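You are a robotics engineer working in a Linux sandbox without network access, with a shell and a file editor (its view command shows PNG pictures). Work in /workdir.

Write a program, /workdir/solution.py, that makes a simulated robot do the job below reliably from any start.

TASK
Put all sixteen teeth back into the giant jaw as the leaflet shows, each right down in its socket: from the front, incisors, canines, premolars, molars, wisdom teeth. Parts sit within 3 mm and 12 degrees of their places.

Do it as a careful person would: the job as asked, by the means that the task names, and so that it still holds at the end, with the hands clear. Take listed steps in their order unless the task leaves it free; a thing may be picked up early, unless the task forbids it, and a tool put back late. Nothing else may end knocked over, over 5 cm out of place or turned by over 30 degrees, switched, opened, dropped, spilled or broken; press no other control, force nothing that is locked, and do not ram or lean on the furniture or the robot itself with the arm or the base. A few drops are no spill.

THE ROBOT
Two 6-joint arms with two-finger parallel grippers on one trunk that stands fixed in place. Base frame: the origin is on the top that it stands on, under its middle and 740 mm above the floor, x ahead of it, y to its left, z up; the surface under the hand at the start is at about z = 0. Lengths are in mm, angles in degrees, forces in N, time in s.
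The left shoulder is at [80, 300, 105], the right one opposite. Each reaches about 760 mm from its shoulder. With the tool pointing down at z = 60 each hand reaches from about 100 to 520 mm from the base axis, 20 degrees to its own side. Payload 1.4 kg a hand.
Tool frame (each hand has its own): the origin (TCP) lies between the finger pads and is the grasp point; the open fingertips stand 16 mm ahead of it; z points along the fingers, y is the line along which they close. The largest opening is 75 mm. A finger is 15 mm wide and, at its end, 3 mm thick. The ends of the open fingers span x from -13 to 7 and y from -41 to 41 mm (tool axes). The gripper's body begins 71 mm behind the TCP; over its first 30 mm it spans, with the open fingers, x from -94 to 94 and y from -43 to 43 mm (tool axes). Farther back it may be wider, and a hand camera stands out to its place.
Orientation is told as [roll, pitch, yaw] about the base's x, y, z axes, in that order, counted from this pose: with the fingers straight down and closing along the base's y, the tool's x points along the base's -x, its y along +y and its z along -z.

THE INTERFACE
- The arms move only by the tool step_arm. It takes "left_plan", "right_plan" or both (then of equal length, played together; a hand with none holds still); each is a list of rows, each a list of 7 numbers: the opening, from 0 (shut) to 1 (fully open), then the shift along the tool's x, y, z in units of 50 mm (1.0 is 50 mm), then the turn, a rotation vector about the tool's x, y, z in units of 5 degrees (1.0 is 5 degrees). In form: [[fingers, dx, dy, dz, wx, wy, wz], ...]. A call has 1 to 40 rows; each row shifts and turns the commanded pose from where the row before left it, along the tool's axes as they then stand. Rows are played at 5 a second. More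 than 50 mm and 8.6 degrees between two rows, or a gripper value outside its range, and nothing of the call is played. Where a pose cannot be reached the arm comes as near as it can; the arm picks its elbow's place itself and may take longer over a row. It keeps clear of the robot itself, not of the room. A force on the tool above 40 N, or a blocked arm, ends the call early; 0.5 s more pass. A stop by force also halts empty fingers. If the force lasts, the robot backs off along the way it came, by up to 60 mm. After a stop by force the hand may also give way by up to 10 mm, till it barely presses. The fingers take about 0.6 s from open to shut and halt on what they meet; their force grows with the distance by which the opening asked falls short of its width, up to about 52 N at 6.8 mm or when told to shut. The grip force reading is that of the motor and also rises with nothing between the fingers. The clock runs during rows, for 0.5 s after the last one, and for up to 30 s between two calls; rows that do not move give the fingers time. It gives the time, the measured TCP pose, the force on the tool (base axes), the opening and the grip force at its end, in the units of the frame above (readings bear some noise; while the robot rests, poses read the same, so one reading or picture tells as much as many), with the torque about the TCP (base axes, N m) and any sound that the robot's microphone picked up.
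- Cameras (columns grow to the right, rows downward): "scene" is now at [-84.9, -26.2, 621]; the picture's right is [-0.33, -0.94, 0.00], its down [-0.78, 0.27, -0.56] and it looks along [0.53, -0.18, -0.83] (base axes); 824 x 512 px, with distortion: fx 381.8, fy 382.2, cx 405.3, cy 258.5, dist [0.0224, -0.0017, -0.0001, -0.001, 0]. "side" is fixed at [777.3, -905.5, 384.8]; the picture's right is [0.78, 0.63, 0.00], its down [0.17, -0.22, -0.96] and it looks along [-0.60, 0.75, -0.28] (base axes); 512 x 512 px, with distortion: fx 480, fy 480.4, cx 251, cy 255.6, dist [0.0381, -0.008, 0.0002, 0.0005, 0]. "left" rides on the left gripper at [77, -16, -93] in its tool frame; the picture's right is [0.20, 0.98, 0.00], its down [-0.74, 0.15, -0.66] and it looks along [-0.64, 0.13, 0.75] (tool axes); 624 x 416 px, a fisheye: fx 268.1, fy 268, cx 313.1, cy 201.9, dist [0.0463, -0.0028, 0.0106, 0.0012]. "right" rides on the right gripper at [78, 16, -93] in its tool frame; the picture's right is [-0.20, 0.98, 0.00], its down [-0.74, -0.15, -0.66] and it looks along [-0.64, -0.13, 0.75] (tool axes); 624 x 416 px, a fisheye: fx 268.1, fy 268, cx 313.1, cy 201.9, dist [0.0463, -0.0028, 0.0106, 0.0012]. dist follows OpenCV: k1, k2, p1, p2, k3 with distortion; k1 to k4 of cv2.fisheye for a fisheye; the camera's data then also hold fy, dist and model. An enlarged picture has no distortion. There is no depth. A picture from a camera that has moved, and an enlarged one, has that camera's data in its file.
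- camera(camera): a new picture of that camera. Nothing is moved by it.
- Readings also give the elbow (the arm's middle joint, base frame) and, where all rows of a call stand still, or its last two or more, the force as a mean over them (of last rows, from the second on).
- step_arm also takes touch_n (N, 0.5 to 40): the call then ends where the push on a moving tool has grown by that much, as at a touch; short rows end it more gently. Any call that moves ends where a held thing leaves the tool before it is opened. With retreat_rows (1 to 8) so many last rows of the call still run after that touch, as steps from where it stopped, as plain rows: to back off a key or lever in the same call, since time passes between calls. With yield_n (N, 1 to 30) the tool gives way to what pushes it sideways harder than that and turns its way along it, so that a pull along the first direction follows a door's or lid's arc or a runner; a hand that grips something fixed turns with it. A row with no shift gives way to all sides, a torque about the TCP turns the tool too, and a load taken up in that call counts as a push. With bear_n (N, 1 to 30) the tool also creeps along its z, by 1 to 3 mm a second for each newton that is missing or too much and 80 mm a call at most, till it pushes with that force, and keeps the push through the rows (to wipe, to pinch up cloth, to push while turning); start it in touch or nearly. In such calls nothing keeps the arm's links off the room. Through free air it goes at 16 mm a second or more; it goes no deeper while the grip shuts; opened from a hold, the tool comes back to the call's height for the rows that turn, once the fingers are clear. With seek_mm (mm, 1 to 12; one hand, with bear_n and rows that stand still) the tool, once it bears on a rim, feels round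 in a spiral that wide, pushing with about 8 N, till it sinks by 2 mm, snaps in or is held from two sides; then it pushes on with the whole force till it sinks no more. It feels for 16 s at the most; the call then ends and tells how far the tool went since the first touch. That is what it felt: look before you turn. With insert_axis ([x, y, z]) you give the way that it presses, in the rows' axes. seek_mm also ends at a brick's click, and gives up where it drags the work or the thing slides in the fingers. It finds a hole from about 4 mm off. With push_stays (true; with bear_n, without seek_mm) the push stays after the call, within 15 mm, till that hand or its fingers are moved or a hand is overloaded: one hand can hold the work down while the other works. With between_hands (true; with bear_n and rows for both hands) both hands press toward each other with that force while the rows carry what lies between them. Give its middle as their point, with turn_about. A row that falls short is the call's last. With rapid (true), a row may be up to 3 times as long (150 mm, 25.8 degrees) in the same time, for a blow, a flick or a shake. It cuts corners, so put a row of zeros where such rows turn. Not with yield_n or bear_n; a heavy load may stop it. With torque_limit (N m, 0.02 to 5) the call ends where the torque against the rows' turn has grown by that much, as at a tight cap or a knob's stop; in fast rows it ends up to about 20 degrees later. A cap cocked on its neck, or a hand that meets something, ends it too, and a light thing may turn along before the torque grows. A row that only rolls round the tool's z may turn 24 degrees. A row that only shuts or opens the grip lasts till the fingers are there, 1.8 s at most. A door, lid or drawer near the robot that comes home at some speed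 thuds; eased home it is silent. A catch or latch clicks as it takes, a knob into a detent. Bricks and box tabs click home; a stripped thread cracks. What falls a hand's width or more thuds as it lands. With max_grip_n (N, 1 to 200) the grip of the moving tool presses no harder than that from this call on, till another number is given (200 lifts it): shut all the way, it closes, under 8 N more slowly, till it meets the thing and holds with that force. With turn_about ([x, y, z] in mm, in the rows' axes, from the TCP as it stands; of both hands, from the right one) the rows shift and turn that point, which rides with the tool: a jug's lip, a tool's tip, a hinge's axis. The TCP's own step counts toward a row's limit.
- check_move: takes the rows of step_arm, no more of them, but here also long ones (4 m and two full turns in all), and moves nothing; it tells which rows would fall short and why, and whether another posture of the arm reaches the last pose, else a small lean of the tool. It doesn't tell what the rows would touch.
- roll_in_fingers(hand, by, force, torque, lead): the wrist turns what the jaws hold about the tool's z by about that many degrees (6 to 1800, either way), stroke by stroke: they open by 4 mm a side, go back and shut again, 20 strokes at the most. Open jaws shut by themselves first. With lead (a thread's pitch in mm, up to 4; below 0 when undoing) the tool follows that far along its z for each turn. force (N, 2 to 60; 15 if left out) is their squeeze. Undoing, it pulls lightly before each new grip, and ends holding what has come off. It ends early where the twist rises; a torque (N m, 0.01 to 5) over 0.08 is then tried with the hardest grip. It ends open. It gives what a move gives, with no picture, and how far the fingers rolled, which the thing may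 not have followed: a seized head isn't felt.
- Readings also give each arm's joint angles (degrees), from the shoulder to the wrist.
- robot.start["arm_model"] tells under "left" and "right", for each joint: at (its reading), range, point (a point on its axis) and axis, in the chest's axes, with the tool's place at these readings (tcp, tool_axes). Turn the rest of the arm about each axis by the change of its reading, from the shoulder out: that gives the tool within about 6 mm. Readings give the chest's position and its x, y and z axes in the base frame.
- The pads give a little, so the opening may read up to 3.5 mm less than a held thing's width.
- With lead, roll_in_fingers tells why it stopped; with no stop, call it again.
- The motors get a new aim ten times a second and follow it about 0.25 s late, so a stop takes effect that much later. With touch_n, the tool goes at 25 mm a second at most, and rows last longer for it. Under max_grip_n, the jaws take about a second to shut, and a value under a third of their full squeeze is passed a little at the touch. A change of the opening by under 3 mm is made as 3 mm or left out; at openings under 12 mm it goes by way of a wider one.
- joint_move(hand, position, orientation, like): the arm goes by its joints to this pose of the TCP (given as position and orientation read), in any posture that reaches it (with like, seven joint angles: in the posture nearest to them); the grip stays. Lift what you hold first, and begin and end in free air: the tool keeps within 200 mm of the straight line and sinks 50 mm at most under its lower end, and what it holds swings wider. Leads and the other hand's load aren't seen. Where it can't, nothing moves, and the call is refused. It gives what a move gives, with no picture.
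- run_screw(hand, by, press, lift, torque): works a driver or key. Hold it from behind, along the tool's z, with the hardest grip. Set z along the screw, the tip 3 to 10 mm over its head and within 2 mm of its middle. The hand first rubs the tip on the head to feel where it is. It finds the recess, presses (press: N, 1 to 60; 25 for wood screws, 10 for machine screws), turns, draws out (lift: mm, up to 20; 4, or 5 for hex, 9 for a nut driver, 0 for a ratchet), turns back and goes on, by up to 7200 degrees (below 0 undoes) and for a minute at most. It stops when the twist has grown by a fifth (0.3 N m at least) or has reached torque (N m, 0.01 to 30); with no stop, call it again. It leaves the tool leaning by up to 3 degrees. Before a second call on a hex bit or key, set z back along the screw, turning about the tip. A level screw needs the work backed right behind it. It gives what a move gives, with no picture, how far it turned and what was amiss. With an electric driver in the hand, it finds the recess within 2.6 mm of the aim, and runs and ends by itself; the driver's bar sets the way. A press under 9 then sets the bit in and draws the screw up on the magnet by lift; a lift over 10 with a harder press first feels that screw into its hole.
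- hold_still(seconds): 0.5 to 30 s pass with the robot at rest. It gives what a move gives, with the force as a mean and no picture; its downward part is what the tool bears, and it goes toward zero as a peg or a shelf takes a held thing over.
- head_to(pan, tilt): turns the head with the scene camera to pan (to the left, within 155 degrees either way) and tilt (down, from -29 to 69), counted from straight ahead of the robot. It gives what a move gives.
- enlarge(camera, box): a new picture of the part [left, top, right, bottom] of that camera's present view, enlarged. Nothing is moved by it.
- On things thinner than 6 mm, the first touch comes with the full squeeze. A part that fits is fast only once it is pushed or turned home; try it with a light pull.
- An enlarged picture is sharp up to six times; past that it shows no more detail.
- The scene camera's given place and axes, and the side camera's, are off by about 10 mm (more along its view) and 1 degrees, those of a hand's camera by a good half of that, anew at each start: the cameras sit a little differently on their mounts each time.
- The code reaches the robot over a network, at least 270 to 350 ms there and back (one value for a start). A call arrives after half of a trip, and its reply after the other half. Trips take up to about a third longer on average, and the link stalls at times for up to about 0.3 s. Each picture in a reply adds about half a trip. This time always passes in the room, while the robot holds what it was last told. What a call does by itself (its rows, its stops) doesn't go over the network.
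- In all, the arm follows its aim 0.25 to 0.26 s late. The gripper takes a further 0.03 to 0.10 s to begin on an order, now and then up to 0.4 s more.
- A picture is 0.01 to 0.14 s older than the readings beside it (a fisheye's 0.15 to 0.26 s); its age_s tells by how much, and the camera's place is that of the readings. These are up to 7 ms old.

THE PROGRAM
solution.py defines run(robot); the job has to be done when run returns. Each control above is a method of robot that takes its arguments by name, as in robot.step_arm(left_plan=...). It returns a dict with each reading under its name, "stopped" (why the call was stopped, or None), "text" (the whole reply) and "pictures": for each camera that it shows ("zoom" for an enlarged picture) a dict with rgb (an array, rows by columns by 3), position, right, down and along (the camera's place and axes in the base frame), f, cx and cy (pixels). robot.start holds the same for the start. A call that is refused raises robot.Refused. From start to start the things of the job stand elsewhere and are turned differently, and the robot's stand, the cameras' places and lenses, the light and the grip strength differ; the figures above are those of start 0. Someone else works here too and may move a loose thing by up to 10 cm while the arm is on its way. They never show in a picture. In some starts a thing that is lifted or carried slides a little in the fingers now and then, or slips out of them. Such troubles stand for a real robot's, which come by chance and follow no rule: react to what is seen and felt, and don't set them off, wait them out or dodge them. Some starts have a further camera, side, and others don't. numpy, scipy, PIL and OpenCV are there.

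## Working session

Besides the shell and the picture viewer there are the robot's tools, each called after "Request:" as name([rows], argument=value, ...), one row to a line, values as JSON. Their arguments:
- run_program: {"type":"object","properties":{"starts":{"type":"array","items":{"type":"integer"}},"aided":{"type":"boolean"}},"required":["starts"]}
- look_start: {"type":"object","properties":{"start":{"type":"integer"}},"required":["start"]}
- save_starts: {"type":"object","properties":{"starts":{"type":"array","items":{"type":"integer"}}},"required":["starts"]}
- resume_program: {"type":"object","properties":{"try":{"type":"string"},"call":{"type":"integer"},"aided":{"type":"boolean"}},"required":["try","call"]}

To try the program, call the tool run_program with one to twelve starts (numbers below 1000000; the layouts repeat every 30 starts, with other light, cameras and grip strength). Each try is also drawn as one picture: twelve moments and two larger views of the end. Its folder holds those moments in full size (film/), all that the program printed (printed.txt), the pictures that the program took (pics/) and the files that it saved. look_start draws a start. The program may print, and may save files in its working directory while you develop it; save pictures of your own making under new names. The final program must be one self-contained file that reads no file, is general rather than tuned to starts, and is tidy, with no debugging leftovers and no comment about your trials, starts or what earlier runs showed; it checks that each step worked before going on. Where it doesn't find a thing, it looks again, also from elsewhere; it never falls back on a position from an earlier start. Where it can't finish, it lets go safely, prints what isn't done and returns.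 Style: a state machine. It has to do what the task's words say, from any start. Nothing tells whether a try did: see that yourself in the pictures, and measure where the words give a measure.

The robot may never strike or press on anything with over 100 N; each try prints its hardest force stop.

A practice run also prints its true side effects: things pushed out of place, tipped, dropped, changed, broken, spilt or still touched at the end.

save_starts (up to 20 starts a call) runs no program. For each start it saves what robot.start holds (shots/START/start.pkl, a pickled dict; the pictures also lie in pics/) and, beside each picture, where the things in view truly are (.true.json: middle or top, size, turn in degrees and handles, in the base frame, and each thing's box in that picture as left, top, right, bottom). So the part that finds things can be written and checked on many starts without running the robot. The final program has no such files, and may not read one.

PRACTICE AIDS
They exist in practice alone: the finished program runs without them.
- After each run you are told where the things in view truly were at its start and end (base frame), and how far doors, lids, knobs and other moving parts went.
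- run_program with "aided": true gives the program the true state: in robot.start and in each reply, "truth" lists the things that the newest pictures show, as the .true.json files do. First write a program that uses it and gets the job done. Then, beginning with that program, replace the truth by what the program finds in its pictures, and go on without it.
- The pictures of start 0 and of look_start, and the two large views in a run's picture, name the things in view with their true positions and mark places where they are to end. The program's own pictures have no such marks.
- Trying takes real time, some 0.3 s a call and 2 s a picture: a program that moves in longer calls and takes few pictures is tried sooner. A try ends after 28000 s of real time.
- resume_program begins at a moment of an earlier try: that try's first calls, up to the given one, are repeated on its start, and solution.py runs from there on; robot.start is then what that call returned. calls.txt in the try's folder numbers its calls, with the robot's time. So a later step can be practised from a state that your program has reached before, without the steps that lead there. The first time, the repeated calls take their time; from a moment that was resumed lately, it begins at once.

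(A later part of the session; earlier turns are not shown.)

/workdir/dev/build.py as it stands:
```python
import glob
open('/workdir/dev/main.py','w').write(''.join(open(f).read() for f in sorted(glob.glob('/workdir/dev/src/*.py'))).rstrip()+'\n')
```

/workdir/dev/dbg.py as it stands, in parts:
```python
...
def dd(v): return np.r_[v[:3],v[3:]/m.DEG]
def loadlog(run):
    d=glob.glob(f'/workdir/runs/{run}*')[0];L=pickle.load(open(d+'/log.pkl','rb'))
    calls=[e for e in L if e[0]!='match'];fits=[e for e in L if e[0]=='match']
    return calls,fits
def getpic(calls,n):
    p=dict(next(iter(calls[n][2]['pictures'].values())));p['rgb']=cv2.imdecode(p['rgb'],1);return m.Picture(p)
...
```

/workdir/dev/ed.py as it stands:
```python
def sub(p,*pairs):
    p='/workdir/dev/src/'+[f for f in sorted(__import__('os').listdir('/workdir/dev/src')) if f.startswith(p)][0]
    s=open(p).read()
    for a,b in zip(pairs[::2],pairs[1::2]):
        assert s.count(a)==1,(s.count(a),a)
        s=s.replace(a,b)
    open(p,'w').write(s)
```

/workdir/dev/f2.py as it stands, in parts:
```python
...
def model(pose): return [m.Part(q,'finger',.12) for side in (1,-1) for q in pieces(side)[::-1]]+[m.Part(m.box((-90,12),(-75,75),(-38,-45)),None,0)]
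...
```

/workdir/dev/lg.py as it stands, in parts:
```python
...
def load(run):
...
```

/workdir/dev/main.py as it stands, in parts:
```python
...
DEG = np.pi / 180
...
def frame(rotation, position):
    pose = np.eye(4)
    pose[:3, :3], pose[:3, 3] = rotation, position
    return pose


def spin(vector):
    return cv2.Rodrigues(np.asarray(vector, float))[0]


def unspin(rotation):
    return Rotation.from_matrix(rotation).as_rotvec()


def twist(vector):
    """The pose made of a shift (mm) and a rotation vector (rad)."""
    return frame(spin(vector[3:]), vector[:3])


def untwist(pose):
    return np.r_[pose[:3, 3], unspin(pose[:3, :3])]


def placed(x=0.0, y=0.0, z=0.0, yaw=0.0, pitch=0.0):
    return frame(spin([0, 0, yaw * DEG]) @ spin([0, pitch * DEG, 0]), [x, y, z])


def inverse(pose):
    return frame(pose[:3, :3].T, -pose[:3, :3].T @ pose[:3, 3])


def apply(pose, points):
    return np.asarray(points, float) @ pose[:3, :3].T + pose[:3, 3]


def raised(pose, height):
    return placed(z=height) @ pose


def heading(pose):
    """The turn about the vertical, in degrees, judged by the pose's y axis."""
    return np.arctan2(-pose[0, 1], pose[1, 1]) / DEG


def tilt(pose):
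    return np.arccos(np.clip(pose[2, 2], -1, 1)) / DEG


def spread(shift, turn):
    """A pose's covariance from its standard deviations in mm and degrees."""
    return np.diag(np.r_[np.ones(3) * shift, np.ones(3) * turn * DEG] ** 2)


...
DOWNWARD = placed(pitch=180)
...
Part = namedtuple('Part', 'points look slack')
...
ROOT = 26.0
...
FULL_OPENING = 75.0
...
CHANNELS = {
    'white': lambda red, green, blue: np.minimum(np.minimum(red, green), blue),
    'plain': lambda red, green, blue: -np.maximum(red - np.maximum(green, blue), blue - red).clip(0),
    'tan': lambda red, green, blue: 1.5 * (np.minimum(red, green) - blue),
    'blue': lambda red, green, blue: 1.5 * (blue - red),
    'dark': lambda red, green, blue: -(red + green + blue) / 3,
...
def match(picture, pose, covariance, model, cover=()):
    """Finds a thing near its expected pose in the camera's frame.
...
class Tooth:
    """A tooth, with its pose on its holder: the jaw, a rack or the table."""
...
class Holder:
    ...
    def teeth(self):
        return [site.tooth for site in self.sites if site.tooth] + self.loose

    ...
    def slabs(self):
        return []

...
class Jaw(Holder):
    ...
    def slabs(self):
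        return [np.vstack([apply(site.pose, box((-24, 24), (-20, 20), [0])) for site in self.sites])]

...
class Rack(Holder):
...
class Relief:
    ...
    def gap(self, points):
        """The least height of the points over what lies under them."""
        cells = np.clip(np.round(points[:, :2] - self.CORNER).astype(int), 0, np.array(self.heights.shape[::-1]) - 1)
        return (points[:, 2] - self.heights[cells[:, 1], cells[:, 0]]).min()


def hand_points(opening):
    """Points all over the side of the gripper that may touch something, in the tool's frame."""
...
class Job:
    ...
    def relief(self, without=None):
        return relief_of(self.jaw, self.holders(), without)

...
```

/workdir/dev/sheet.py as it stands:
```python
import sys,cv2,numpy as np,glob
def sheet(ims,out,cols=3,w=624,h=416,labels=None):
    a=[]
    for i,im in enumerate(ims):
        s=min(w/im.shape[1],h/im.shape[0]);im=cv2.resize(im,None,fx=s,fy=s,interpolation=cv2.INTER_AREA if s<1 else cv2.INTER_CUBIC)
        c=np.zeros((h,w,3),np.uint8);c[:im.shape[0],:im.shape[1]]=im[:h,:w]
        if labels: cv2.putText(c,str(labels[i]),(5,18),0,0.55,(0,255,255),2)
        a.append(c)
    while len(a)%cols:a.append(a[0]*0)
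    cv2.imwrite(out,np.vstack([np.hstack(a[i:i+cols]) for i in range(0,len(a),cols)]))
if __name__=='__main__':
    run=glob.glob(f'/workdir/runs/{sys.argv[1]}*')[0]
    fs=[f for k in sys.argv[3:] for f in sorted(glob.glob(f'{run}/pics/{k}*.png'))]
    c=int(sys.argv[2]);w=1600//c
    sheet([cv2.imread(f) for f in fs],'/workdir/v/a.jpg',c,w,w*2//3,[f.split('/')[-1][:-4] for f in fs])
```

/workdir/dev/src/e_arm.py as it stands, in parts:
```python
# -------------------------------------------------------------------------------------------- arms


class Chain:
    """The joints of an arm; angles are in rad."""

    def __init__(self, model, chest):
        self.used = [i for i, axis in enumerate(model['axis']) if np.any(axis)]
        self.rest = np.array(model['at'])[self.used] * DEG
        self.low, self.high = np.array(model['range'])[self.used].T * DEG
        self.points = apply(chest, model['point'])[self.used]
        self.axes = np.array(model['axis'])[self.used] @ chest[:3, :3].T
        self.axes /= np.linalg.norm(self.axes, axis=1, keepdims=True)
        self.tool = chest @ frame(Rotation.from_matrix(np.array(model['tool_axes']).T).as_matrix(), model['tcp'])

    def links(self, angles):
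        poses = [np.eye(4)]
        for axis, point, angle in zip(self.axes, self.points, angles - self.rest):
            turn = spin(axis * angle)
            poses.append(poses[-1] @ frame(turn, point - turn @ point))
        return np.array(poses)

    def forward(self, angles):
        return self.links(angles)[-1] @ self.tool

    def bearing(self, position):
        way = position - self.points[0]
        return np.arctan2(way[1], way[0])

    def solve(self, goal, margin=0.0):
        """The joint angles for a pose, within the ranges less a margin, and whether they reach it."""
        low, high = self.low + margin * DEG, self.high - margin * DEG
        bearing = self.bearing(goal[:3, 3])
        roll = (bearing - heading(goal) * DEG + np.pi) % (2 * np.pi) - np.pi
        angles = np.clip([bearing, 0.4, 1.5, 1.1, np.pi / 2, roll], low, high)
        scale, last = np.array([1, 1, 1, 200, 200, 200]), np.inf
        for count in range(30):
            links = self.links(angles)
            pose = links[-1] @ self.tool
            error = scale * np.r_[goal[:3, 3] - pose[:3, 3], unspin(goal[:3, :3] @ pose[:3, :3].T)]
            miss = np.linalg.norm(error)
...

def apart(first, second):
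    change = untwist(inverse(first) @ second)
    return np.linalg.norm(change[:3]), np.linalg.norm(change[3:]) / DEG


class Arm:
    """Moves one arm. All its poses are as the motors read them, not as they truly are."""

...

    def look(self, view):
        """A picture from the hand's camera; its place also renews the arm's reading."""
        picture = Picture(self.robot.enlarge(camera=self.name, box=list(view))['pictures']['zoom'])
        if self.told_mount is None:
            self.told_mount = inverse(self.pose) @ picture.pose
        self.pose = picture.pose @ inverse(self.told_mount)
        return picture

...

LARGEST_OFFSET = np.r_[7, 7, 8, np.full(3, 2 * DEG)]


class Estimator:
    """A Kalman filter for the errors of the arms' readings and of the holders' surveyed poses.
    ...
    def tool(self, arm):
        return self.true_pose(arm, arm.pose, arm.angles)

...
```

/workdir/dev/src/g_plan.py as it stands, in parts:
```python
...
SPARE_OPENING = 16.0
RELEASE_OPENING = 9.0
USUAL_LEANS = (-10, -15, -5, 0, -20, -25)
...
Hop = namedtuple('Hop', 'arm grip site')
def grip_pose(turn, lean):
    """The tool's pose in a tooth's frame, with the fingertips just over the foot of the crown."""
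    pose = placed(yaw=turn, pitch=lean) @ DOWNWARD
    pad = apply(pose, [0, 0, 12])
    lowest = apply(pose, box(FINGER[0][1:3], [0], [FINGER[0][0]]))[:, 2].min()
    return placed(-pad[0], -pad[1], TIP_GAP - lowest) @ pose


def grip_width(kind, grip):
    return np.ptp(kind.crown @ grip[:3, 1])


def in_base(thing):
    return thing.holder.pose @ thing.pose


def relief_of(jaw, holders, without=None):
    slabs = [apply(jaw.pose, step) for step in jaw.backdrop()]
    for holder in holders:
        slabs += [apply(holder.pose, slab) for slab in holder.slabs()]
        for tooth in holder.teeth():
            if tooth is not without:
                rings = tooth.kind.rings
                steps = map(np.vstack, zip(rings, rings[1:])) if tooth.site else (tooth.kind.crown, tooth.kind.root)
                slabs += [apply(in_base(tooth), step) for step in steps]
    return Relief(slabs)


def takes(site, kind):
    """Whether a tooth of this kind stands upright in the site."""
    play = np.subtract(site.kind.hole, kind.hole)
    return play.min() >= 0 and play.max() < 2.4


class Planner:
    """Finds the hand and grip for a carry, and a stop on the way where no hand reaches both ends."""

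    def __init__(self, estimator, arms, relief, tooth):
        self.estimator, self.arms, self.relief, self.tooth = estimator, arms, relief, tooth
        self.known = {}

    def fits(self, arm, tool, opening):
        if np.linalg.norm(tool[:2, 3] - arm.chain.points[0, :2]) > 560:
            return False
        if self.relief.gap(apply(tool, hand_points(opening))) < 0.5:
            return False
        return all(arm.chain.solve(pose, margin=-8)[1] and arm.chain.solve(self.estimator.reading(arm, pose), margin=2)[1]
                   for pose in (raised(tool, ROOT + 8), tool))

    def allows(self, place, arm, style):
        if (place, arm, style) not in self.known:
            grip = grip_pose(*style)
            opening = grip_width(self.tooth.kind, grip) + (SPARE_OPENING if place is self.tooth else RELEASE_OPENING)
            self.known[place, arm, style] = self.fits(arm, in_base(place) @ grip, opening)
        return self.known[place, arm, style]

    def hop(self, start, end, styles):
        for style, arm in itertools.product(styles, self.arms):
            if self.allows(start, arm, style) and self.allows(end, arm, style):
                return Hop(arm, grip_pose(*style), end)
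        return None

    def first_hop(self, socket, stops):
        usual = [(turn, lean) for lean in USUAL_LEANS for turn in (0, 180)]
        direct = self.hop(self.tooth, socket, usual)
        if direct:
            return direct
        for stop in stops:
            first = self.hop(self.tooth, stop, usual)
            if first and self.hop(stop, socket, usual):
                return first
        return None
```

```bash
cd /workdir/dev; python - <<'E'
import cv2,glob
from sheet import sheet
fs=['011_start1/ov/0160','011_start2/ov/0241','011_start4/ov/0142','011_start4/ov/0155']
sheet([cv2.imread(f'/workdir/runs/{f}.jpg') for f in fs],'/workdir/v/a.jpg',2,624,624)
E
grep -E "^\[ (14[0-2]|15[0-9]|16[0-3]) " ../runs/011_start4/printed.txt | cut -c1-190
```

```text
[ 140  256.4]    locate: sup 0.93 n 273 d [-0.01 -0.14  0.15  0.04 -0.   -0.02] sd [0.7 0.7 0.7 0.2 0.2 0.2] -> [0.2 0.1 0.4 0.2 0.1 0.1] 0.1s
[ 140  256.4]    see_standing: sup 0.78 n 60 d [-0.17 -0.41  0.35  0.6  -0.17 -0.39] sd [0.7 0.7 4.  1.5 1.5 3. ] -> [0.5 0.2 0.6 1.1 1.4 2.3] 0.1s
[ 140  256.4] check -> choose 0.3s seat [-0.17 -0.41  0.35  0.6  -0.17 -0.39] TRUE premo [258.0, -219.0, 46.0] yaw -29.0 tilt 0 foot 21.0
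[ 140  256.4] choose -> approach 0.2s =========== premolar [288. 196.  35.] -> [ 260. -103.   47.] right turn 180 lean 25
[ 141  262.5]       play r 22 pos [284.6 189.4  93.3] lag [ 0.2 -1.8  3.4] F [-0.8, -1.2, -1.0] w 40.0 0.0 
[ 142  262.5]    locate: sup 0.86 n 388 d [-0.68  0.69  0.29  0.29  0.31 -0.05] sd [1.4 1.3 1.3 0.4 0.4 0.4] -> [0.1 0.2 0.4 0.2 0.2 0.1] 0.2s
[ 142  262.5]    see_standing: sup 0.45 n 62 d [-0.04  0.03 -0.09  0.04 -0.02  0.  ] sd [1.  1.  0.5 1.  1.  3. ] -> [0.5 0.2 0.4 0.9 1.  2.7] 0.1s
[ 142  262.5] Stopped: tooth not seen
[ 150  279.6]       play l 16 pos [355.  198.3  84.9] lag [0.7 0.4 2.4] F [0.2, 0.2, 0.8] w 46.0 0.1 
[ 151  279.6]    locate: sup 0.90 n 420 d [-0.37 -1.89 -2.21  0.25  0.12 -0.42] sd [1.8 1.8 1.5 0.5 0.5 0.4] -> [0.2 0.1 0.3 0.2 0.2 0.1] 0.2s
[ 151  279.6]    see_standing: sup 0.87 n 74 d [ 0.11 -0.01  0.1  -0.03  0.14  0.55] sd [1.  1.  0.5 1.  1.  3. ] -> [0.4 0.2 0.4 1.  1.  1.4] 0.1s
[ 152  281.8]       play l 3 pos [355.  197.   78.5] lag [0.8 0.2 2.7] F [-0.2, 0.0, 0.8] w 46.0 0.0 
[ 153  283.2]       play l 3 pos [354.6 196.4  71.2] lag [0.5 0.3 2.5] F [0.0, -0.3, 0.8] w 46.0 0.0 
[ 154  284.6]       play l 3 pos [354.2 195.2  63.6] lag [-0.1  0.2  1.6] F [-0.7, 0.1, 0.0] w 46.0 0.0 
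[ 154  284.6]     glide 3 calls, off [-0.6 -0.1 -0.9] 0.2 
[ 155  284.6]    locate: sup 0.81 n 410 d [ 0.04 -0.67 -0.2   0.1   0.06 -0.02] sd [0.6 0.5 0.6 0.3 0.3 0.2] -> [0.1 0.1 0.3 0.2 0.2 0.1] 0.2s
[ 155  284.6]    see_standing: sup 0.53 n 77 d [ 0.01 -0.02 -0.01 -0.08  0.08  0.36] sd [1.  1.  0.5 1.  1.  3. ] -> [0.4 0.2 0.4 1.  1.  1.7] 0.1s
[ 155  284.6] Stopped: tooth not seen
[ 158  287.7]       play l 3 pos [355.1 195.  108.9] lag [ 0.8 -0.  -3.1] F [-0.6, 0.8, -0.9] w 46.0 0.1 
[ 159  289.3]       play l 3 pos [355.3 194.9 109.4] lag [ 1.  -0.1 -2.6] F [0.2, 0.1, -1.2] w 55.9 0.0 
[ 160  290.5]       play l 16 pos [355.6 195.5 141.3] lag [ 205.6 -284.5   -8.7] F [-0.9, 0.6, -0.7] w 55.9 0.1 
[ 162  290.5] choose -> approach 0.0s =========== molar [289.  83.  34.] -> [311. -84.  47.] right turn 180 lean 10
[ 163  297.8]       play r 28 pos [283.9  79.3  94.4] lag [ 0.8 -3.5  8.3] F [-1.8, -3.7, -1.3] w 46.0 0.1 
```

View /workdir/v/a.jpg

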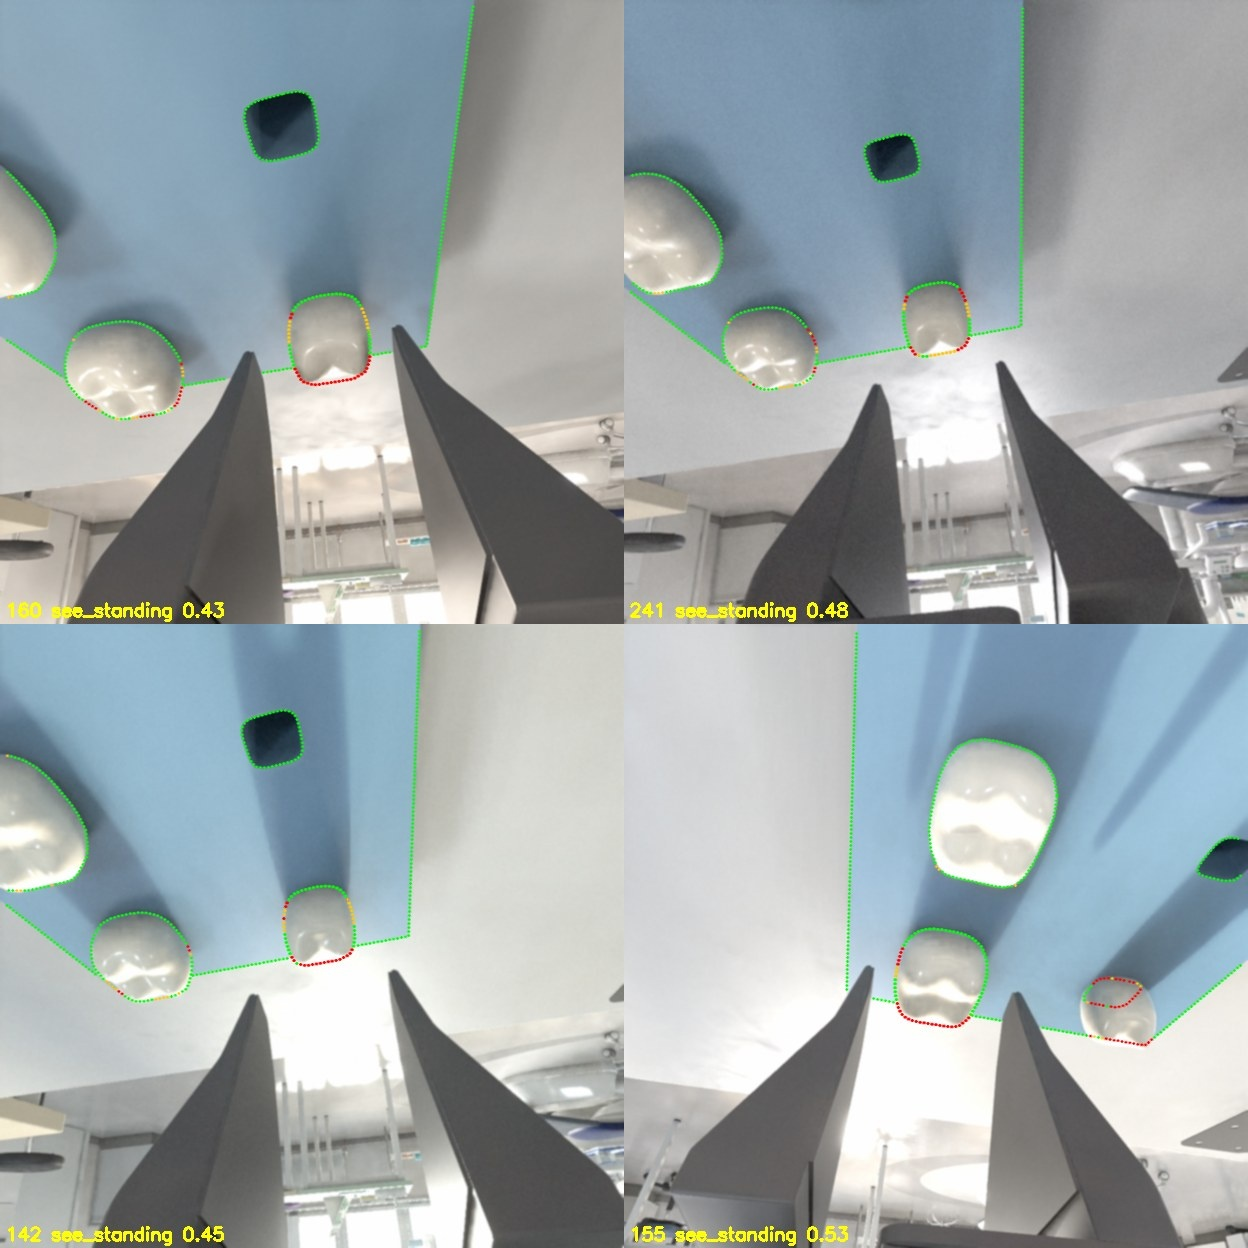

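```bash
cd /workdir/dev; cat > t1.py <<'E'
# replay logged see_standing fits under other looks; also at wrong (empty) places
from dbg import *
import sys
data=[]
for run in ('011_start1','011_start2','011_start4','010'):
    C,F=loadlog(run)
    S=[e for e in F if e[1]['who']=='see_standing']
    S=[e for i,e in enumerate(S) if e[2]['support']<.72 or i%4==0]
    data+=[(run,e[1],e[2],C[e[1]['n']]) for e in S if e[1]['n']<165 or run!='011_start4']
print(len(data))
def ev(name,look,k):
    m.CHANNELS['plain']=lambda r,g,b:-k*np.maximum(r-np.maximum(g,b),b-r).clip(0)
    out=[];neg=[];dv=[]
    for run,a,r,c in data:
        pic=getpic([c],0);ps=[m.Part(p.astype(float),look,s) for p,l,s in a['parts']];cov=[m.Part(p.astype(float),None,0) for p in a['cover']]
        f=m.match(pic,a['pose'],a['cov'],lambda v:ps,cov);out.append(f.support);dv.append(dd(m.untwist(m.inverse(a['pose'])@f.pose)))
        for sh in ([0,28,0],[14,0,0]):
            f=m.match(pic,a['pose']@m.placed(*sh),a['cov'],lambda v:ps,cov)
            if f.seen.sum()>25:neg.append(f.support)
    print(name,np.percentile(out,[0,5,25,50]),'neg',np.percentile(neg,[50,90,97,100]),'sd',np.std(dv,axis=0))
ev('crown1','crown',1);ev('crown1.6','crown',1.6);ev('shaded1','shaded crown',1);ev('shaded1.6','shaded crown',1.6)
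E
python t1.py
```

```text
43
crown1 [0.44 0.49 0.71 0.85] neg [0.09 0.37 0.54 0.61] sd [0.16 0.2  0.19 0.26 0.18 0.76]
crown1.6 [0.44 0.48 0.72 0.82] neg [0.12 0.37 0.55 0.62] sd [0.18 0.2  0.19 0.27 0.18 0.8 ]
shaded1 [0.57 0.65 0.81 0.88] neg [0.14 0.44 0.56 0.74] sd [0.17 0.2  0.21 0.22 0.2  0.8 ]
shaded1.6 [0.52 0.63 0.8  0.86] neg [0.15 0.43 0.57 0.68] sd [0.19 0.2  0.21 0.22 0.2  0.81]
```

```bash
cd /workdir/dev; python - <<'E'
import re
s=open('src/e_arm.py').read()
head='''# -------------------------------------------------------------------------------------------- arms

ELBOW, LEAST_BEND = 2, 18 * DEG
LARGEST_OFFSET = np.r_[9, 9, 12, np.full(3, 2 * DEG)]


class Chain:
    """The joints of an arm; angles are in rad."""

    def __init__(self, model, chest):
        self.used = [i for i, axis in enumerate(model['axis']) if np.any(axis)]
        self.rest = np.array(model['at'])[self.used] * DEG
        self.low, self.high = np.array(model['range'])[self.used].T * DEG
        self.low[ELBOW] = LEAST_BEND
        self.points = apply(chest, model['point'])[self.used]
        self.axes = np.array(model['axis'])[self.used] @ chest[:3, :3].T
        self.axes /= np.linalg.norm(self.axes, axis=1, keepdims=True)
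        self.tool = chest @ frame(Rotation.from_matrix(np.array(model['tool_axes']).T).as_matrix(), model['tcp'])

    def links(self, angles):
        poses = [np.eye(4)]
        for axis, point, angle in zip(self.axes, self.points, angles - self.rest):
            turn = spin(axis * angle)
            poses.append(poses[-1] @ frame(turn, point - turn @ point))
        return np.array(poses)

    def forward(self, angles):
        return self.links(angles)[-1] @ self.tool

    def bearing(self, position):
        way = position - self.points[0]
        return np.arctan2(way[1], way[0]) / DEG

    def roll(self, pose):
        """How far, in degrees, the wrist is rolled from the arm's own direction."""
        return (self.bearing(pose[:3, 3]) - heading(pose) + 180) % 360 - 180

    def solve(self, goal, margin=0.0, lever=200):
        """The joint angles that come nearest to a pose within the ranges less a margin, and whether they reach it."""
        low, high = self.low + margin * DEG, self.high - margin * DEG
        angles = np.clip([self.bearing(goal[:3, 3]) * DEG, 0.4, 1.5, 1.1, np.pi / 2, self.roll(goal) * DEG], low, high)
        scale = np.array([1, 1, 1, lever, lever, lever])
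        for _ in range(30):
            links = self.links(angles)
            pose = links[-1] @ self.tool
            error = np.r_[goal[:3, 3] - pose[:3, 3], unspin(goal[:3, :3] @ pose[:3, :3].T)]
            axes = np.einsum('nij,nj->ni', links[:-1, :3, :3], self.axes)
            points = np.einsum('nij,nj->ni', links[:-1, :3, :3], self.points) + links[:-1, :3, 3]
            slopes, free = np.hstack([np.cross(axes, pose[:3, 3] - points), axes]) * scale, np.ones((6, 1))
            for _ in range(2):
                step = np.linalg.solve((slopes * free) @ (slopes * free).T + 9 * np.eye(6), slopes * free @ (scale * error))
                free[((angles <= low) & (step < 0)) | ((angles >= high) & (step > 0))] = 0
            angles = np.clip(angles + step * min(1, 0.4 / (np.abs(step).max() + 1e-9)), low, high)
            if np.abs(step).max() < 1e-3:
                break
        return angles, np.linalg.norm(error[:3]) < 1 and np.linalg.norm(error[3:]) < 0.3 * DEG

    def room(self, pose):
        """How many degrees the tightest joint has left at this pose."""
        angles, reached = self.solve(pose, margin=-5)
        return np.minimum(angles - self.low, self.high - angles).min() / DEG if reached else -5

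    def within_reach(self, pose):
        """The pose, with the hand tipped or rolled as far as the joints need it."""
        angles, reached = self.solve(pose, margin=2.5, lever=30)
        return pose if reached else self.forward(angles)

    def between(self, start, goal, share):
        """A pose on the straight way; the hand swings round by the side on which the wrist can follow."""
        first, last = (placed(yaw=-heading(pose))[:3, :3] @ pose[:3, :3] for pose in (start, goal))
        position = start[:3, 3] + share * (goal[:3, 3] - start[:3, 3])
        yaw = self.bearing(position) - self.roll(start) - share * (self.roll(goal) - self.roll(start))
        return frame(placed(yaw=yaw)[:3, :3] @ first @ spin(share * unspin(first.T @ last)), position)

    def line(self, start, goal, stride):
        shift, turn = apart(start, goal)
        turn = max(turn, abs(self.roll(goal) - self.roll(start)))
        count = int(max(shift / stride, turn / 6.5)) + 1
        return [self.between(start, goal, (k + 1) / count) for k in range(count)]


class Arm:
    """Moves one arm. All its poses are as the motors read them, not as they truly are."""

    def __init__(self, robot, name):
        self.robot, self.name = robot, name
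        start = robot.start
        self.chain = Chain(start['arm_model'][name], frame(np.array(start['chest axes']).T, start['chest position']))
        self.read(start)
        self.aim, self.aim_known, self.opening = self.pose, True, FULL_OPENING
        self.travelled = 0.0
        self.told_mount = self.mount = None

    def read(self, reply):
        turn = Rotation.from_euler('xyz', reply[self.name + '_orientation'], degrees=True).as_matrix()
        self.pose = frame(turn, reply[self.name + '_position']) @ DOWNWARD
        self.joints = reply[self.name + '_joint angles']
        self.angles = np.array(self.joints)[self.chain.used] * DEG
        self.width = reply[self.name + '_grip_width']

    def send(self, control, **arguments):
        """Makes one call that moves the arm; tells why it ended early, if it did."""
        before, reply = self.pose, control(**arguments)
        self.read(reply)
        self.travelled += np.dot(apart(before, self.pose), (1, 2.5))
        stopped = reply['stopped'] or next((key for key in reply if key.startswith(self.name + ' hand out of reach')), None)
        if stopped:
            self.aim, self.aim_known = self.pose, False
        return stopped

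    def play(self, aims, **options):
        """Sends the arm through the aims, a row for each."""
        rows = []
        for aim in aims:
            step = untwist(inverse(self.aim) @ aim)
            count = int(max(np.linalg.norm(step[:3]) / 45, np.linalg.norm(step[3:]) / DEG / 8)) + 1
            for left in range(count, 0, -1):
                step = untwist(inverse(self.aim) @ aim) / left
                rows.append([self.opening / FULL_OPENING, *(step[:3] / 50).tolist(), *(step[3:] / DEG / 5).tolist()])
                self.aim = self.aim @ twist(step)
        for first in range(0, len(rows), 40):
            stopped = self.send(self.robot.step_arm, **{self.name + '_plan': rows[first:first + 40]}, **options)
            if stopped:
                return stopped
        return None

    def jump(self, goal):
        """Goes to the goal by the joints; this also ends any doubt about the commanded pose."""
        orientation = Rotation.from_matrix((goal @ DOWNWARD)[:3, :3]).as_euler('xyz', degrees=True)
        self.aim, self.aim_known = goal, True
        try:
            return self.send(self.robot.joint_move, hand=self.name, position=goal[:3, 3].tolist(),
                             orientation=orientation.tolist(), like=list(self.joints))
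        except self.robot.Refused as refusal:
            self.aim, self.aim_known = self.pose, False
            return str(refusal)

    def path(self, *goals, stride=28):
        """Aims on straight lines through the goals, all within reach."""
        return [self.chain.within_reach(aim) for start, goal in zip((self.aim,) + goals, goals)
                for aim in self.chain.line(start, goal, stride)]

    def move(self, *goals, stride=28, **options):
        aims = self.path(*goals, stride=stride)
        return self.play(aims + aims[-1:], **options)

    def glide(self, goal, reach=9.0, tolerance=0.9, tries=3, **options):
        """Goes straight to the goal in short calls, each making up for the soft joints' error so far."""
        offset = np.r_[self.aim[:3, 3] - self.pose[:3, 3], unspin(self.aim[:3, :3] @ self.pose[:3, :3].T)]
        for point in self.chain.line(self.pose, goal, reach)[:-1] + [goal] * (tries + 1):
            offset = np.clip(offset, -LARGEST_OFFSET, LARGEST_OFFSET)
            stopped = self.move(frame(spin(offset[3:]) @ point[:3, :3], point[:3, 3] + offset[:3]), stride=4, **options)
            if stopped:
                return stopped
            error = np.r_[point[:3, 3] - self.pose[:3, 3], unspin(point[:3, :3] @ self.pose[:3, :3].T)]
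            offset += error * [0.8, 0.8, 0.7, 0.5, 0.5, 0.5]
            if point is goal and np.linalg.norm(error[:3]) < tolerance:
                break
        return None

    def ease(self):
        """Takes back most of any push, so that the hand does not spring when it lets go."""
        lag = self.pose[:3, 3] - self.aim[:3, 3]
        if np.linalg.norm(lag) > 5.5:
            self.move(frame(self.aim[:3, :3], self.pose[:3, 3] - lag * 3 / np.linalg.norm(lag)), stride=4)

    def set_fingers(self, opening, rows=3, **options):
        self.opening = float(np.clip(opening, 0, FULL_OPENING))
        return self.play([self.aim] * rows, **options)

'''
tail=s[s.index('    def look(self, view):'):].replace('''LARGEST_OFFSET = np.r_[7, 7, 8, np.full(3, 2 * DEG)]


''','')
open('src/e_arm.py','w').write(head+tail)
from ed import sub
sub('a','''def spread(''','''def apart(first, second):
    """The distance (mm) and the angle (degrees) between two poses."""
    change = untwist(inverse(first) @ second)
    return np.linalg.norm(change[:3]), np.linalg.norm(change[3:]) / DEG


def spread(''')
s=open('src/g_plan.py').read()
s=s[:s.index('class Planner:')]+'''class Planner:
    """Finds the hand and grip for a carry, and a stop on the way where no hand reaches both ends."""

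    def __init__(self, estimator, arms, relief, tooth):
        self.estimator, self.arms, self.relief, self.tooth = estimator, arms, relief, tooth
        self.styles = list(itertools.product((0, 180), USUAL_LEANS))
        self.known = {}

    def strain(self, arm, tool, opening):
        """How awkward a pose of the hand is: without end where it hits something or is out of reach."""
        if np.linalg.norm(tool[:2, 3] - arm.chain.points[0, :2]) > 600 or abs(arm.chain.roll(tool)) > 150:
            return np.inf
        if self.relief.gap(apply(tool, hand_points(opening))) < 0.5:
            return np.inf
        reading = self.estimator.reading(arm, tool)
        room = min(arm.chain.room(reading), arm.chain.room(raised(reading, ROOT + 8)))
        return 0.15 * max(10 - room, 0) if room > 4 else np.inf

    def cost(self, place, arm, style):
        if (place, arm, style) not in self.known:
            grip = grip_pose(*style)
            opening = grip_width(self.tooth.kind, grip) + (SPARE_OPENING if place is self.tooth else RELEASE_OPENING)
            self.known[place, arm, style] = self.strain(arm, in_base(place) @ grip, opening)
        return self.known[place, arm, style]

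    def hop(self, start, end):
        """The cheapest carry between two places, with its cost."""
        best = np.inf, None
        for arm, style in itertools.product(self.arms, self.styles):
            cost = 1 + ((style[1] + 10) / 16) ** 2 + 0.1 * self.arms.index(arm)
            for place in (start, end):
                cost += self.cost(place, arm, style) if cost < best[0] else 0
            if cost < best[0]:
                best = cost, Hop(arm, grip_pose(*style), end)
        return best

    def route(self, socket, stops):
        """The cost of the cheapest way to the socket, and its first hop."""
        best = self.hop(self.tooth, socket)
        for stop in stops:
            extra = 0 if stop.kind is self.tooth.kind else 1
            if best[0] > 2.2 + extra:
                cost, first = self.hop(self.tooth, stop)
                cost += extra + (self.hop(stop, socket)[0] if first else 0)
                if cost < best[0]:
                    best = cost, first
        return best


'''
s=s.replace("slabs += [apply(holder.pose, slab) for slab in holder.slabs()]","slabs += [apply(raised(holder.pose, -1.5), slab) for slab in holder.slabs()]")
open('src/g_plan.py','w').write(s)
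E
python build.py; cat > p2.py <<'E'
from dbg import *
import time
class R: start=pickle.load(open('/workdir/shots/0/start.pkl','rb'))
def world():
    arms=[m.Arm(R,'right'),m.Arm(R,'left')]
    jaw=m.Jaw(m.placed(300,-160,47));racks=[m.Rack(m.placed(320,112,33.4)),m.Rack(m.placed(320,-432,33.4))]
    K={k.name[:3]:k for k in m.KINDS}
    for r,ks in zip(racks,(['can','mol','inc','pre','pre','inc','wis','mol'],['inc','pre','mol','inc','mol','can','pre','wis'])):
        for s,k in zip(r.sites,ks): s.kind=K[k];s.tooth=m.Tooth(K[k],r,s.pose);s.tooth.site=s
    return arms,jaw,racks,m.Estimator(arms,[jaw]+racks)
if __name__=='__main__':
  rng=np.random.default_rng(1)
  for trial in range(12):
    arms,jaw,racks,est=world();out=[];t0=time.time()
    if trial:
        for a in arms: est.state[est.slots[a][:6]]=rng.normal(0,1.5*m.DEG,6)
    for socket in jaw.sites:
        while not socket.tooth:
            res=[]
            for t in [t for r in racks for t in r.teeth() if t.kind is socket.kind]:
                stops=[s for r in racks for s in r.sites if not s.tooth and m.takes(s,t.kind)]
                c,h=m.Planner(est,arms,m.relief_of(jaw,[jaw]+racks,t),t).route(socket,stops)
                side=m.apply(m.inverse(jaw.pose),m.in_base(t)[:3,3])[1]*socket.pose[1,3]
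                res.append((c+(side<0)*1.5,t,h))
            c,t,h=min(res,key=lambda r:r[0])
            if not h: out.append('FAIL');socket.tooth=m.Tooth(socket.kind,jaw,socket.pose);socket.tooth.site=socket;break
            out.append(f"{'*' if h.site is not socket else ''}{h.arm.name[0]}{180-m.tilt(h.grip):.0f}:{c:.1f}")
            t.site.tooth=None;t.site=h.site;h.site.tooth=t;t.holder=h.site.holder;t.pose=h.site.pose
    print(' '.join(out),round(time.time()-t0))
E
python p2.py
```

```text
r10:1.0 r15:1.1 r10:1.0 r15:1.2 r10:1.0 r10:1.0 r10:1.0 r10:1.0 r10:1.0 *l10:2.1 r10:1.0 r10:1.0 r10:1.0 r10:1.0 *l10:2.1 r10:1.0 r15:1.1 r25:1.9 8
r10:1.0 r15:1.1 r10:1.0 r20:1.4 r10:1.0 r10:1.0 r10:1.0 r10:1.0 r10:1.0 FAIL r10:1.0 r10:1.0 r10:1.0 l15:2.4 r15:1.1 r25:1.9 9
r10:1.0 r15:1.1 r10:1.0 r15:1.1 r10:1.0 r10:1.0 r10:1.0 r10:1.0 r10:1.0 r25:2.0 r10:1.0 r10:1.0 r10:1.0 l20:2.4 r15:1.1 r25:1.9 8
r10:1.0 r15:1.1 r10:1.0 r15:1.1 r10:1.0 r10:1.0 r10:1.0 r10:1.0 r10:1.0 r25:1.9 r10:1.0 r10:1.0 r10:1.0 *l10:2.1 r10:1.0 r15:1.1 r25:1.9 9
r10:1.0 r15:1.1 r10:1.0 r15:1.1 r10:1.0 r10:1.0 r10:1.0 r10:1.0 r10:1.0 r25:2.1 r10:1.0 r10:1.0 r10:1.0 *l10:2.1 r10:1.0 r15:1.1 r25:1.9 8
r10:1.0 r15:1.1 r10:1.0 r20:1.4 r10:1.0 r10:1.0 r10:1.0 r10:1.0 r10:1.0 *l10:2.1 r10:1.0 r10:1.0 r10:1.0 r10:1.0 *l10:2.1 r10:1.0 r15:1.1 r25:1.9 10
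r10:1.0 r15:1.1 r10:1.0 r15:1.3 r10:1.0 r10:1.0 r10:1.0 r10:1.0 r10:1.0 r25:1.9 r10:1.0 r10:1.0 r10:1.0 *l10:2.1 r10:1.0 r15:1.1 r25:1.9 9
r10:1.0 r15:1.1 r10:1.0 r15:1.1 r10:1.0 r10:1.0 r10:1.0 r10:1.0 r10:1.0 *l10:2.1 r10:1.0 r10:1.0 r10:1.0 r10:1.0 *l10:2.1 r10:1.0 r15:1.1 r25:1.9 9
r10:1.0 r15:1.1 r10:1.0 r15:1.2 r10:1.0 r10:1.0 r10:1.0 r10:1.0 r10:1.0 r25:2.1 r10:1.0 r10:1.0 r10:1.0 *l10:2.1 r10:1.0 r15:1.1 r25:1.9 9
r10:1.0 r15:1.1 r10:1.0 r15:1.1 r10:1.0 r10:1.0 r10:1.0 r10:1.0 r10:1.0 r25:1.9 r10:1.0 r10:1.0 r10:1.0 *l10:2.1 r10:1.0 r15:1.1 r25:1.9 9
r10:1.0 r15:1.1 r10:1.0 r15:1.1 r10:1.0 r10:1.0 r10:1.0 r10:1.0 r10:1.0 r25:1.9 r10:1.0 r10:1.0 r10:1.0 l15:2.2 r15:1.1 r25:1.9 8
r10:1.0 r15:1.1 r10:1.0 r15:1.1 r10:1.0 r10:1.0 r10:1.0 r10:1.0 r10:1.0 r25:1.9 r10:1.0 r10:1.0 r10:1.0 l20:2.6 r15:1.1 r25:1.9 8
```

```bash
cd /workdir/dev; cat > p3.py <<'E'
from p2 import *
rng=np.random.default_rng(1)
arms,jaw,racks,est=world()
for a in arms: est.state[est.slots[a][:6]]=rng.normal(0,1.5*m.DEG,6);print(est.state[est.slots[a][:6]]/m.DEG)
t=racks[0].sites[3].tooth
for s in racks[0].sites:
    if s.tooth is not t and s.kind in (m.INCISOR,m.CANINE,m.PREMOLAR):s.tooth=None
for s in jaw.sites[:9]: s.tooth=m.Tooth(s.kind,jaw,s.pose);s.tooth.site=s
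P=m.Planner(est,arms,m.relief_of(jaw,[jaw]+racks,t),t)
for nm,pl in (('tooth',t),('stop',racks[0].sites[4]),('socket',jaw.sites[9])):
    for a in arms:
        print(nm,a.name,[(st,round(P.relief.gap(m.apply(m.in_base(pl)@m.grip_pose(*st),m.hand_points(40)))),round(a.chain.room(est.reading(a,m.in_base(pl)@m.grip_pose(*st)))),round(a.chain.room(m.raised(est.reading(a,m.in_base(pl)@m.grip_pose(*st)),34)))) for st in P.styles])
E
python p3.py
```

```text
[ 0.52  1.23  0.5  -1.95  1.36  0.67]
[-0.81  0.87  0.55  0.44  0.04  0.82]
tooth right [((0, -10), 3, -5, -5), ((0, -15), 3, -5, -5), ((0, -5), 3, -5, -5), ((0, 0), 4, -5, -5), ((0, -20), 3, -5, -5), ((0, -25), 3, -5, -5), ((180, -10), 3, -5, -5), ((180, -15), 3, -5, -5), ((180, -5), 3, -5, -5), ((180, 0), 4, -5, -5), ((180, -20), 3, -5, -5), ((180, -25), 3, 24, 3)]
tooth left [((0, -10), 3, -5, -5), ((0, -15), 3, -5, -5), ((0, -5), 3, -5, -5), ((0, 0), 4, -5, -5), ((0, -20), 3, -5, -5), ((0, -25), 3, -5, -5), ((180, -10), 3, 7, 7), ((180, -15), 3, 3, 3), ((180, -5), 3, 10, 10), ((180, 0), 4, 14, 14), ((180, -20), 3, -1, -1), ((180, -25), 3, -5, -5)]
stop right [((0, -10), 3, -5, -5), ((0, -15), 3, -5, -5), ((0, -5), 3, -5, -5), ((0, 0), 4, -5, -5), ((0, -20), 3, -5, -5), ((0, -25), 3, -5, -5), ((180, -10), 3, 20, 12), ((180, -15), 3, 27, 19), ((180, -5), 3, 13, 5), ((180, 0), 4, 6, -4), ((180, -20), 3, 33, 25), ((180, -25), 3, 39, 31)]
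stop left [((0, -10), 3, -5, -5), ((0, -15), 3, -5, -5), ((0, -5), 3, -5, -5), ((0, 0), 4, -5, -5), ((0, -20), 3, -5, -5), ((0, -25), 3, -5, -5), ((180, -10), 3, -5, -5), ((180, -15), 3, -5, -5), ((180, -5), 3, -5, -5), ((180, 0), 4, -5, -5), ((180, -20), 3, -5, -5), ((180, -25), 3, -5, -5)]
socket right [((0, -10), 3, -5, -5), ((0, -15), 3, -5, -5), ((0, -5), 3, -5, -5), ((0, 0), 4, -5, -5), ((0, -20), 3, -5, -5), ((0, -25), 3, -5, -5), ((180, -10), 3, 32, 24), ((180, -15), 3, 37, 29), ((180, -5), 3, 27, 19), ((180, 0), 4, 22, 14), ((180, -20), 3, 42, 35), ((180, -25), 3, 48, 40)]
socket left [((0, -10), 3, -5, -5), ((0, -15), 3, -5, -5), ((0, -5), 3, -5, -5), ((0, 0), 4, -5, -5), ((0, -20), 3, -5, -5), ((0, -25), 3, -5, -5), ((180, -10), 3, 12, 3), ((180, -15), 3, 12, 3), ((180, -5), 3, 11, 2), ((180, 0), 4, 10, 0), ((180, -20), 3, 12, 4), ((180, -25), 3, 13, 4)]
```

```bash
cd /workdir/dev; cat >> p3.py <<'E'
a=arms[1]
for lean in (-5,-10,-20):
    g=m.in_base(t)@m.grip_pose(0,lean);print(a.chain.roll(g),m.heading(g),[ (x[0]/m.DEG,x[1]) for x in [a.chain.solve(g,-5),a.chain.solve(est.reading(a,g),-5)]],m.apart(g,est.reading(a,g)))
print(a.chain.rest/m.DEG,a.chain.axes,a.chain.points)
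E
python p3.py | tail -16
```

```text
socket right [((0, -10), 3, -5, -5), ((0, -15), 3, -5, -5), ((0, -5), 3, -5, -5), ((0, 0), 4, -5, -5), ((0, -20), 3, -5, -5), ((0, -25), 3, -5, -5), ((180, -10), 3, 32, 24), ((180, -15), 3, 37, 29), ((180, -5), 3, 27, 19), ((180, 0), 4, 22, 14), ((180, -20), 3, 42, 35), ((180, -25), 3, 48, 40)]
socket left [((0, -10), 3, -5, -5), ((0, -15), 3, -5, -5), ((0, -5), 3, -5, -5), ((0, 0), 4, -5, -5), ((0, -20), 3, -5, -5), ((0, -25), 3, -5, -5), ((180, -10), 3, 12, 3), ((180, -15), 3, 12, 3), ((180, -5), 3, 11, 2), ((180, 0), 4, 10, 0), ((180, -20), 3, 12, 4), ((180, -25), 3, 13, 4)]
65.59225819688734 -90.0 [(array([ 30.23,  -0.35, 121.1 ,  56.73,  85.68, -59.68]), np.True_), (array([-87.7 , -73.77, 160.04,  93.  ,  58.78, 123.  ]), np.False_)] (np.float64(8.872716633374495), np.float64(2.4743359173058734))
65.80977467134579 -90.0 [(array([ 27.14,  -2.75, 122.92,  55.23,  81.11, -62.51]), np.True_), (array([-153.  ,  -31.53,  180.  ,   93.  ,   97.62,  103.43]), np.False_)] (np.float64(8.948259418241626), np.float64(2.407170003488138))
66.23533960966608 -90.0 [(array([ 20.4 ,  -6.38, 126.25,  52.9 ,  71.3 , -68.42]), np.True_), (array([-153.  ,  -30.4 ,  180.  ,   93.  ,  109.51,  113.78]), np.False_)] (np.float64(8.744221676023566), np.float64(2.275684146167047))
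[ 0.4  25.57 76.18 79.26 89.67  0.46] [[ 0.    0.   -1.  ]
 [ 0.01  1.    0.  ]
 [ 0.01  1.    0.  ]
 [ 0.01  1.    0.  ]
 [ 1.   -0.01 -0.02]
 [ 0.02  0.01  1.  ]] [[ 59.9 300.1  64.1]
 [ 79.9 299.9 105. ]
 [193.8 299.1 343.2]
 [445.9 297.4 352.1]
 [484.1 297.2 277.4]
 [444.  297.2 242.8]]
```

```bash
cd /workdir/dev; python - <<'E'
from ed import sub
sub('e',"        angles = np.clip([self.bearing(goal[:3, 3]) * DEG, 0.4, 1.5, 1.1, np.pi / 2, self.roll(goal) * DEG], low, high)\n",
"""        sense = np.sign(self.axes[0, 2]) * DEG
        angles = np.clip([sense * self.bearing(goal[:3, 3]), 0.4, 1.5, 1.1, np.pi / 2, sense * self.roll(goal)], low, high)
""")
E
python build.py; python p2.py
```

```text
r10:1.0 r15:1.1 r10:1.0 r15:1.2 r10:1.0 r10:1.0 r10:1.0 r10:1.0 r10:1.0 *l10:2.1 r10:1.0 r10:1.0 r10:1.0 r10:1.0 *l10:2.1 r10:1.0 r15:1.1 r25:1.9 5
r10:1.0 r15:1.1 r10:1.0 l15:1.2 r10:1.0 r10:1.0 r10:1.0 r10:1.0 r10:1.0 *l10:2.1 r10:1.0 r10:1.0 r10:1.0 r10:1.0 *l10:2.1 r10:1.0 r15:1.1 r25:1.9 6
r10:1.0 r15:1.1 r10:1.0 r15:1.1 r10:1.0 r10:1.0 r10:1.0 r10:1.0 r10:1.0 r25:2.0 r10:1.0 r10:1.0 r10:1.0 *l10:2.1 r10:1.0 r15:1.1 r25:1.9 5
r10:1.0 r15:1.1 r10:1.0 r15:1.1 r10:1.0 r10:1.0 r10:1.0 r10:1.0 r10:1.0 r25:1.9 r10:1.0 r10:1.0 r10:1.0 l15:1.8 r15:1.1 r25:1.9 5
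r10:1.0 r15:1.1 r10:1.0 r15:1.1 r10:1.0 r10:1.0 r10:1.0 r10:1.0 r10:1.0 r25:2.1 r10:1.0 r10:1.0 r10:1.0 *l10:2.1 r10:1.0 r15:1.1 r25:1.9 5
r10:1.0 r15:1.1 r10:1.0 l15:1.2 r10:1.0 r10:1.0 r10:1.0 r10:1.0 r10:1.0 *l10:2.1 r10:1.0 r10:1.0 r10:1.0 r10:1.0 *l10:2.1 r10:1.0 r15:1.1 r25:1.9 5
r10:1.0 r15:1.1 r10:1.0 l15:1.2 r10:1.0 r10:1.0 r10:1.0 r10:1.0 r10:1.0 r25:1.9 r10:1.0 r10:1.0 r10:1.0 *l10:2.1 r10:1.0 r15:1.1 r25:1.9 5
r10:1.0 r15:1.1 r10:1.0 r15:1.1 r10:1.0 r10:1.0 r10:1.0 r10:1.0 r10:1.0 *l10:2.1 r10:1.0 r10:1.0 r10:1.0 r10:1.0 *l10:2.1 r10:1.0 r15:1.1 r25:1.9 5
r10:1.0 r15:1.1 r10:1.0 r15:1.2 r10:1.0 r10:1.0 r10:1.0 r10:1.0 r10:1.0 r25:2.1 r10:1.0 r10:1.0 r10:1.0 *l10:2.1 r10:1.0 r15:1.1 r25:1.9 5
r10:1.0 r15:1.1 r10:1.0 r15:1.1 r10:1.0 r10:1.0 r10:1.0 r10:1.0 r10:1.0 r25:1.9 r10:1.0 r10:1.0 r10:1.0 *l10:2.1 r10:1.0 r15:1.1 r25:1.9 5
r10:1.0 r15:1.1 r10:1.0 r15:1.1 r10:1.0 r10:1.0 r10:1.0 r10:1.0 r10:1.0 r25:1.9 r10:1.0 r10:1.0 r10:1.0 l15:2.2 r15:1.1 r25:1.9 5
r10:1.0 r15:1.1 r10:1.0 r15:1.1 r10:1.0 r10:1.0 r10:1.0 r10:1.0 r10:1.0 r25:1.9 r10:1.0 r10:1.0 r10:1.0 *l10:2.1 r10:1.0 r15:1.1 r25:1.9 5
```

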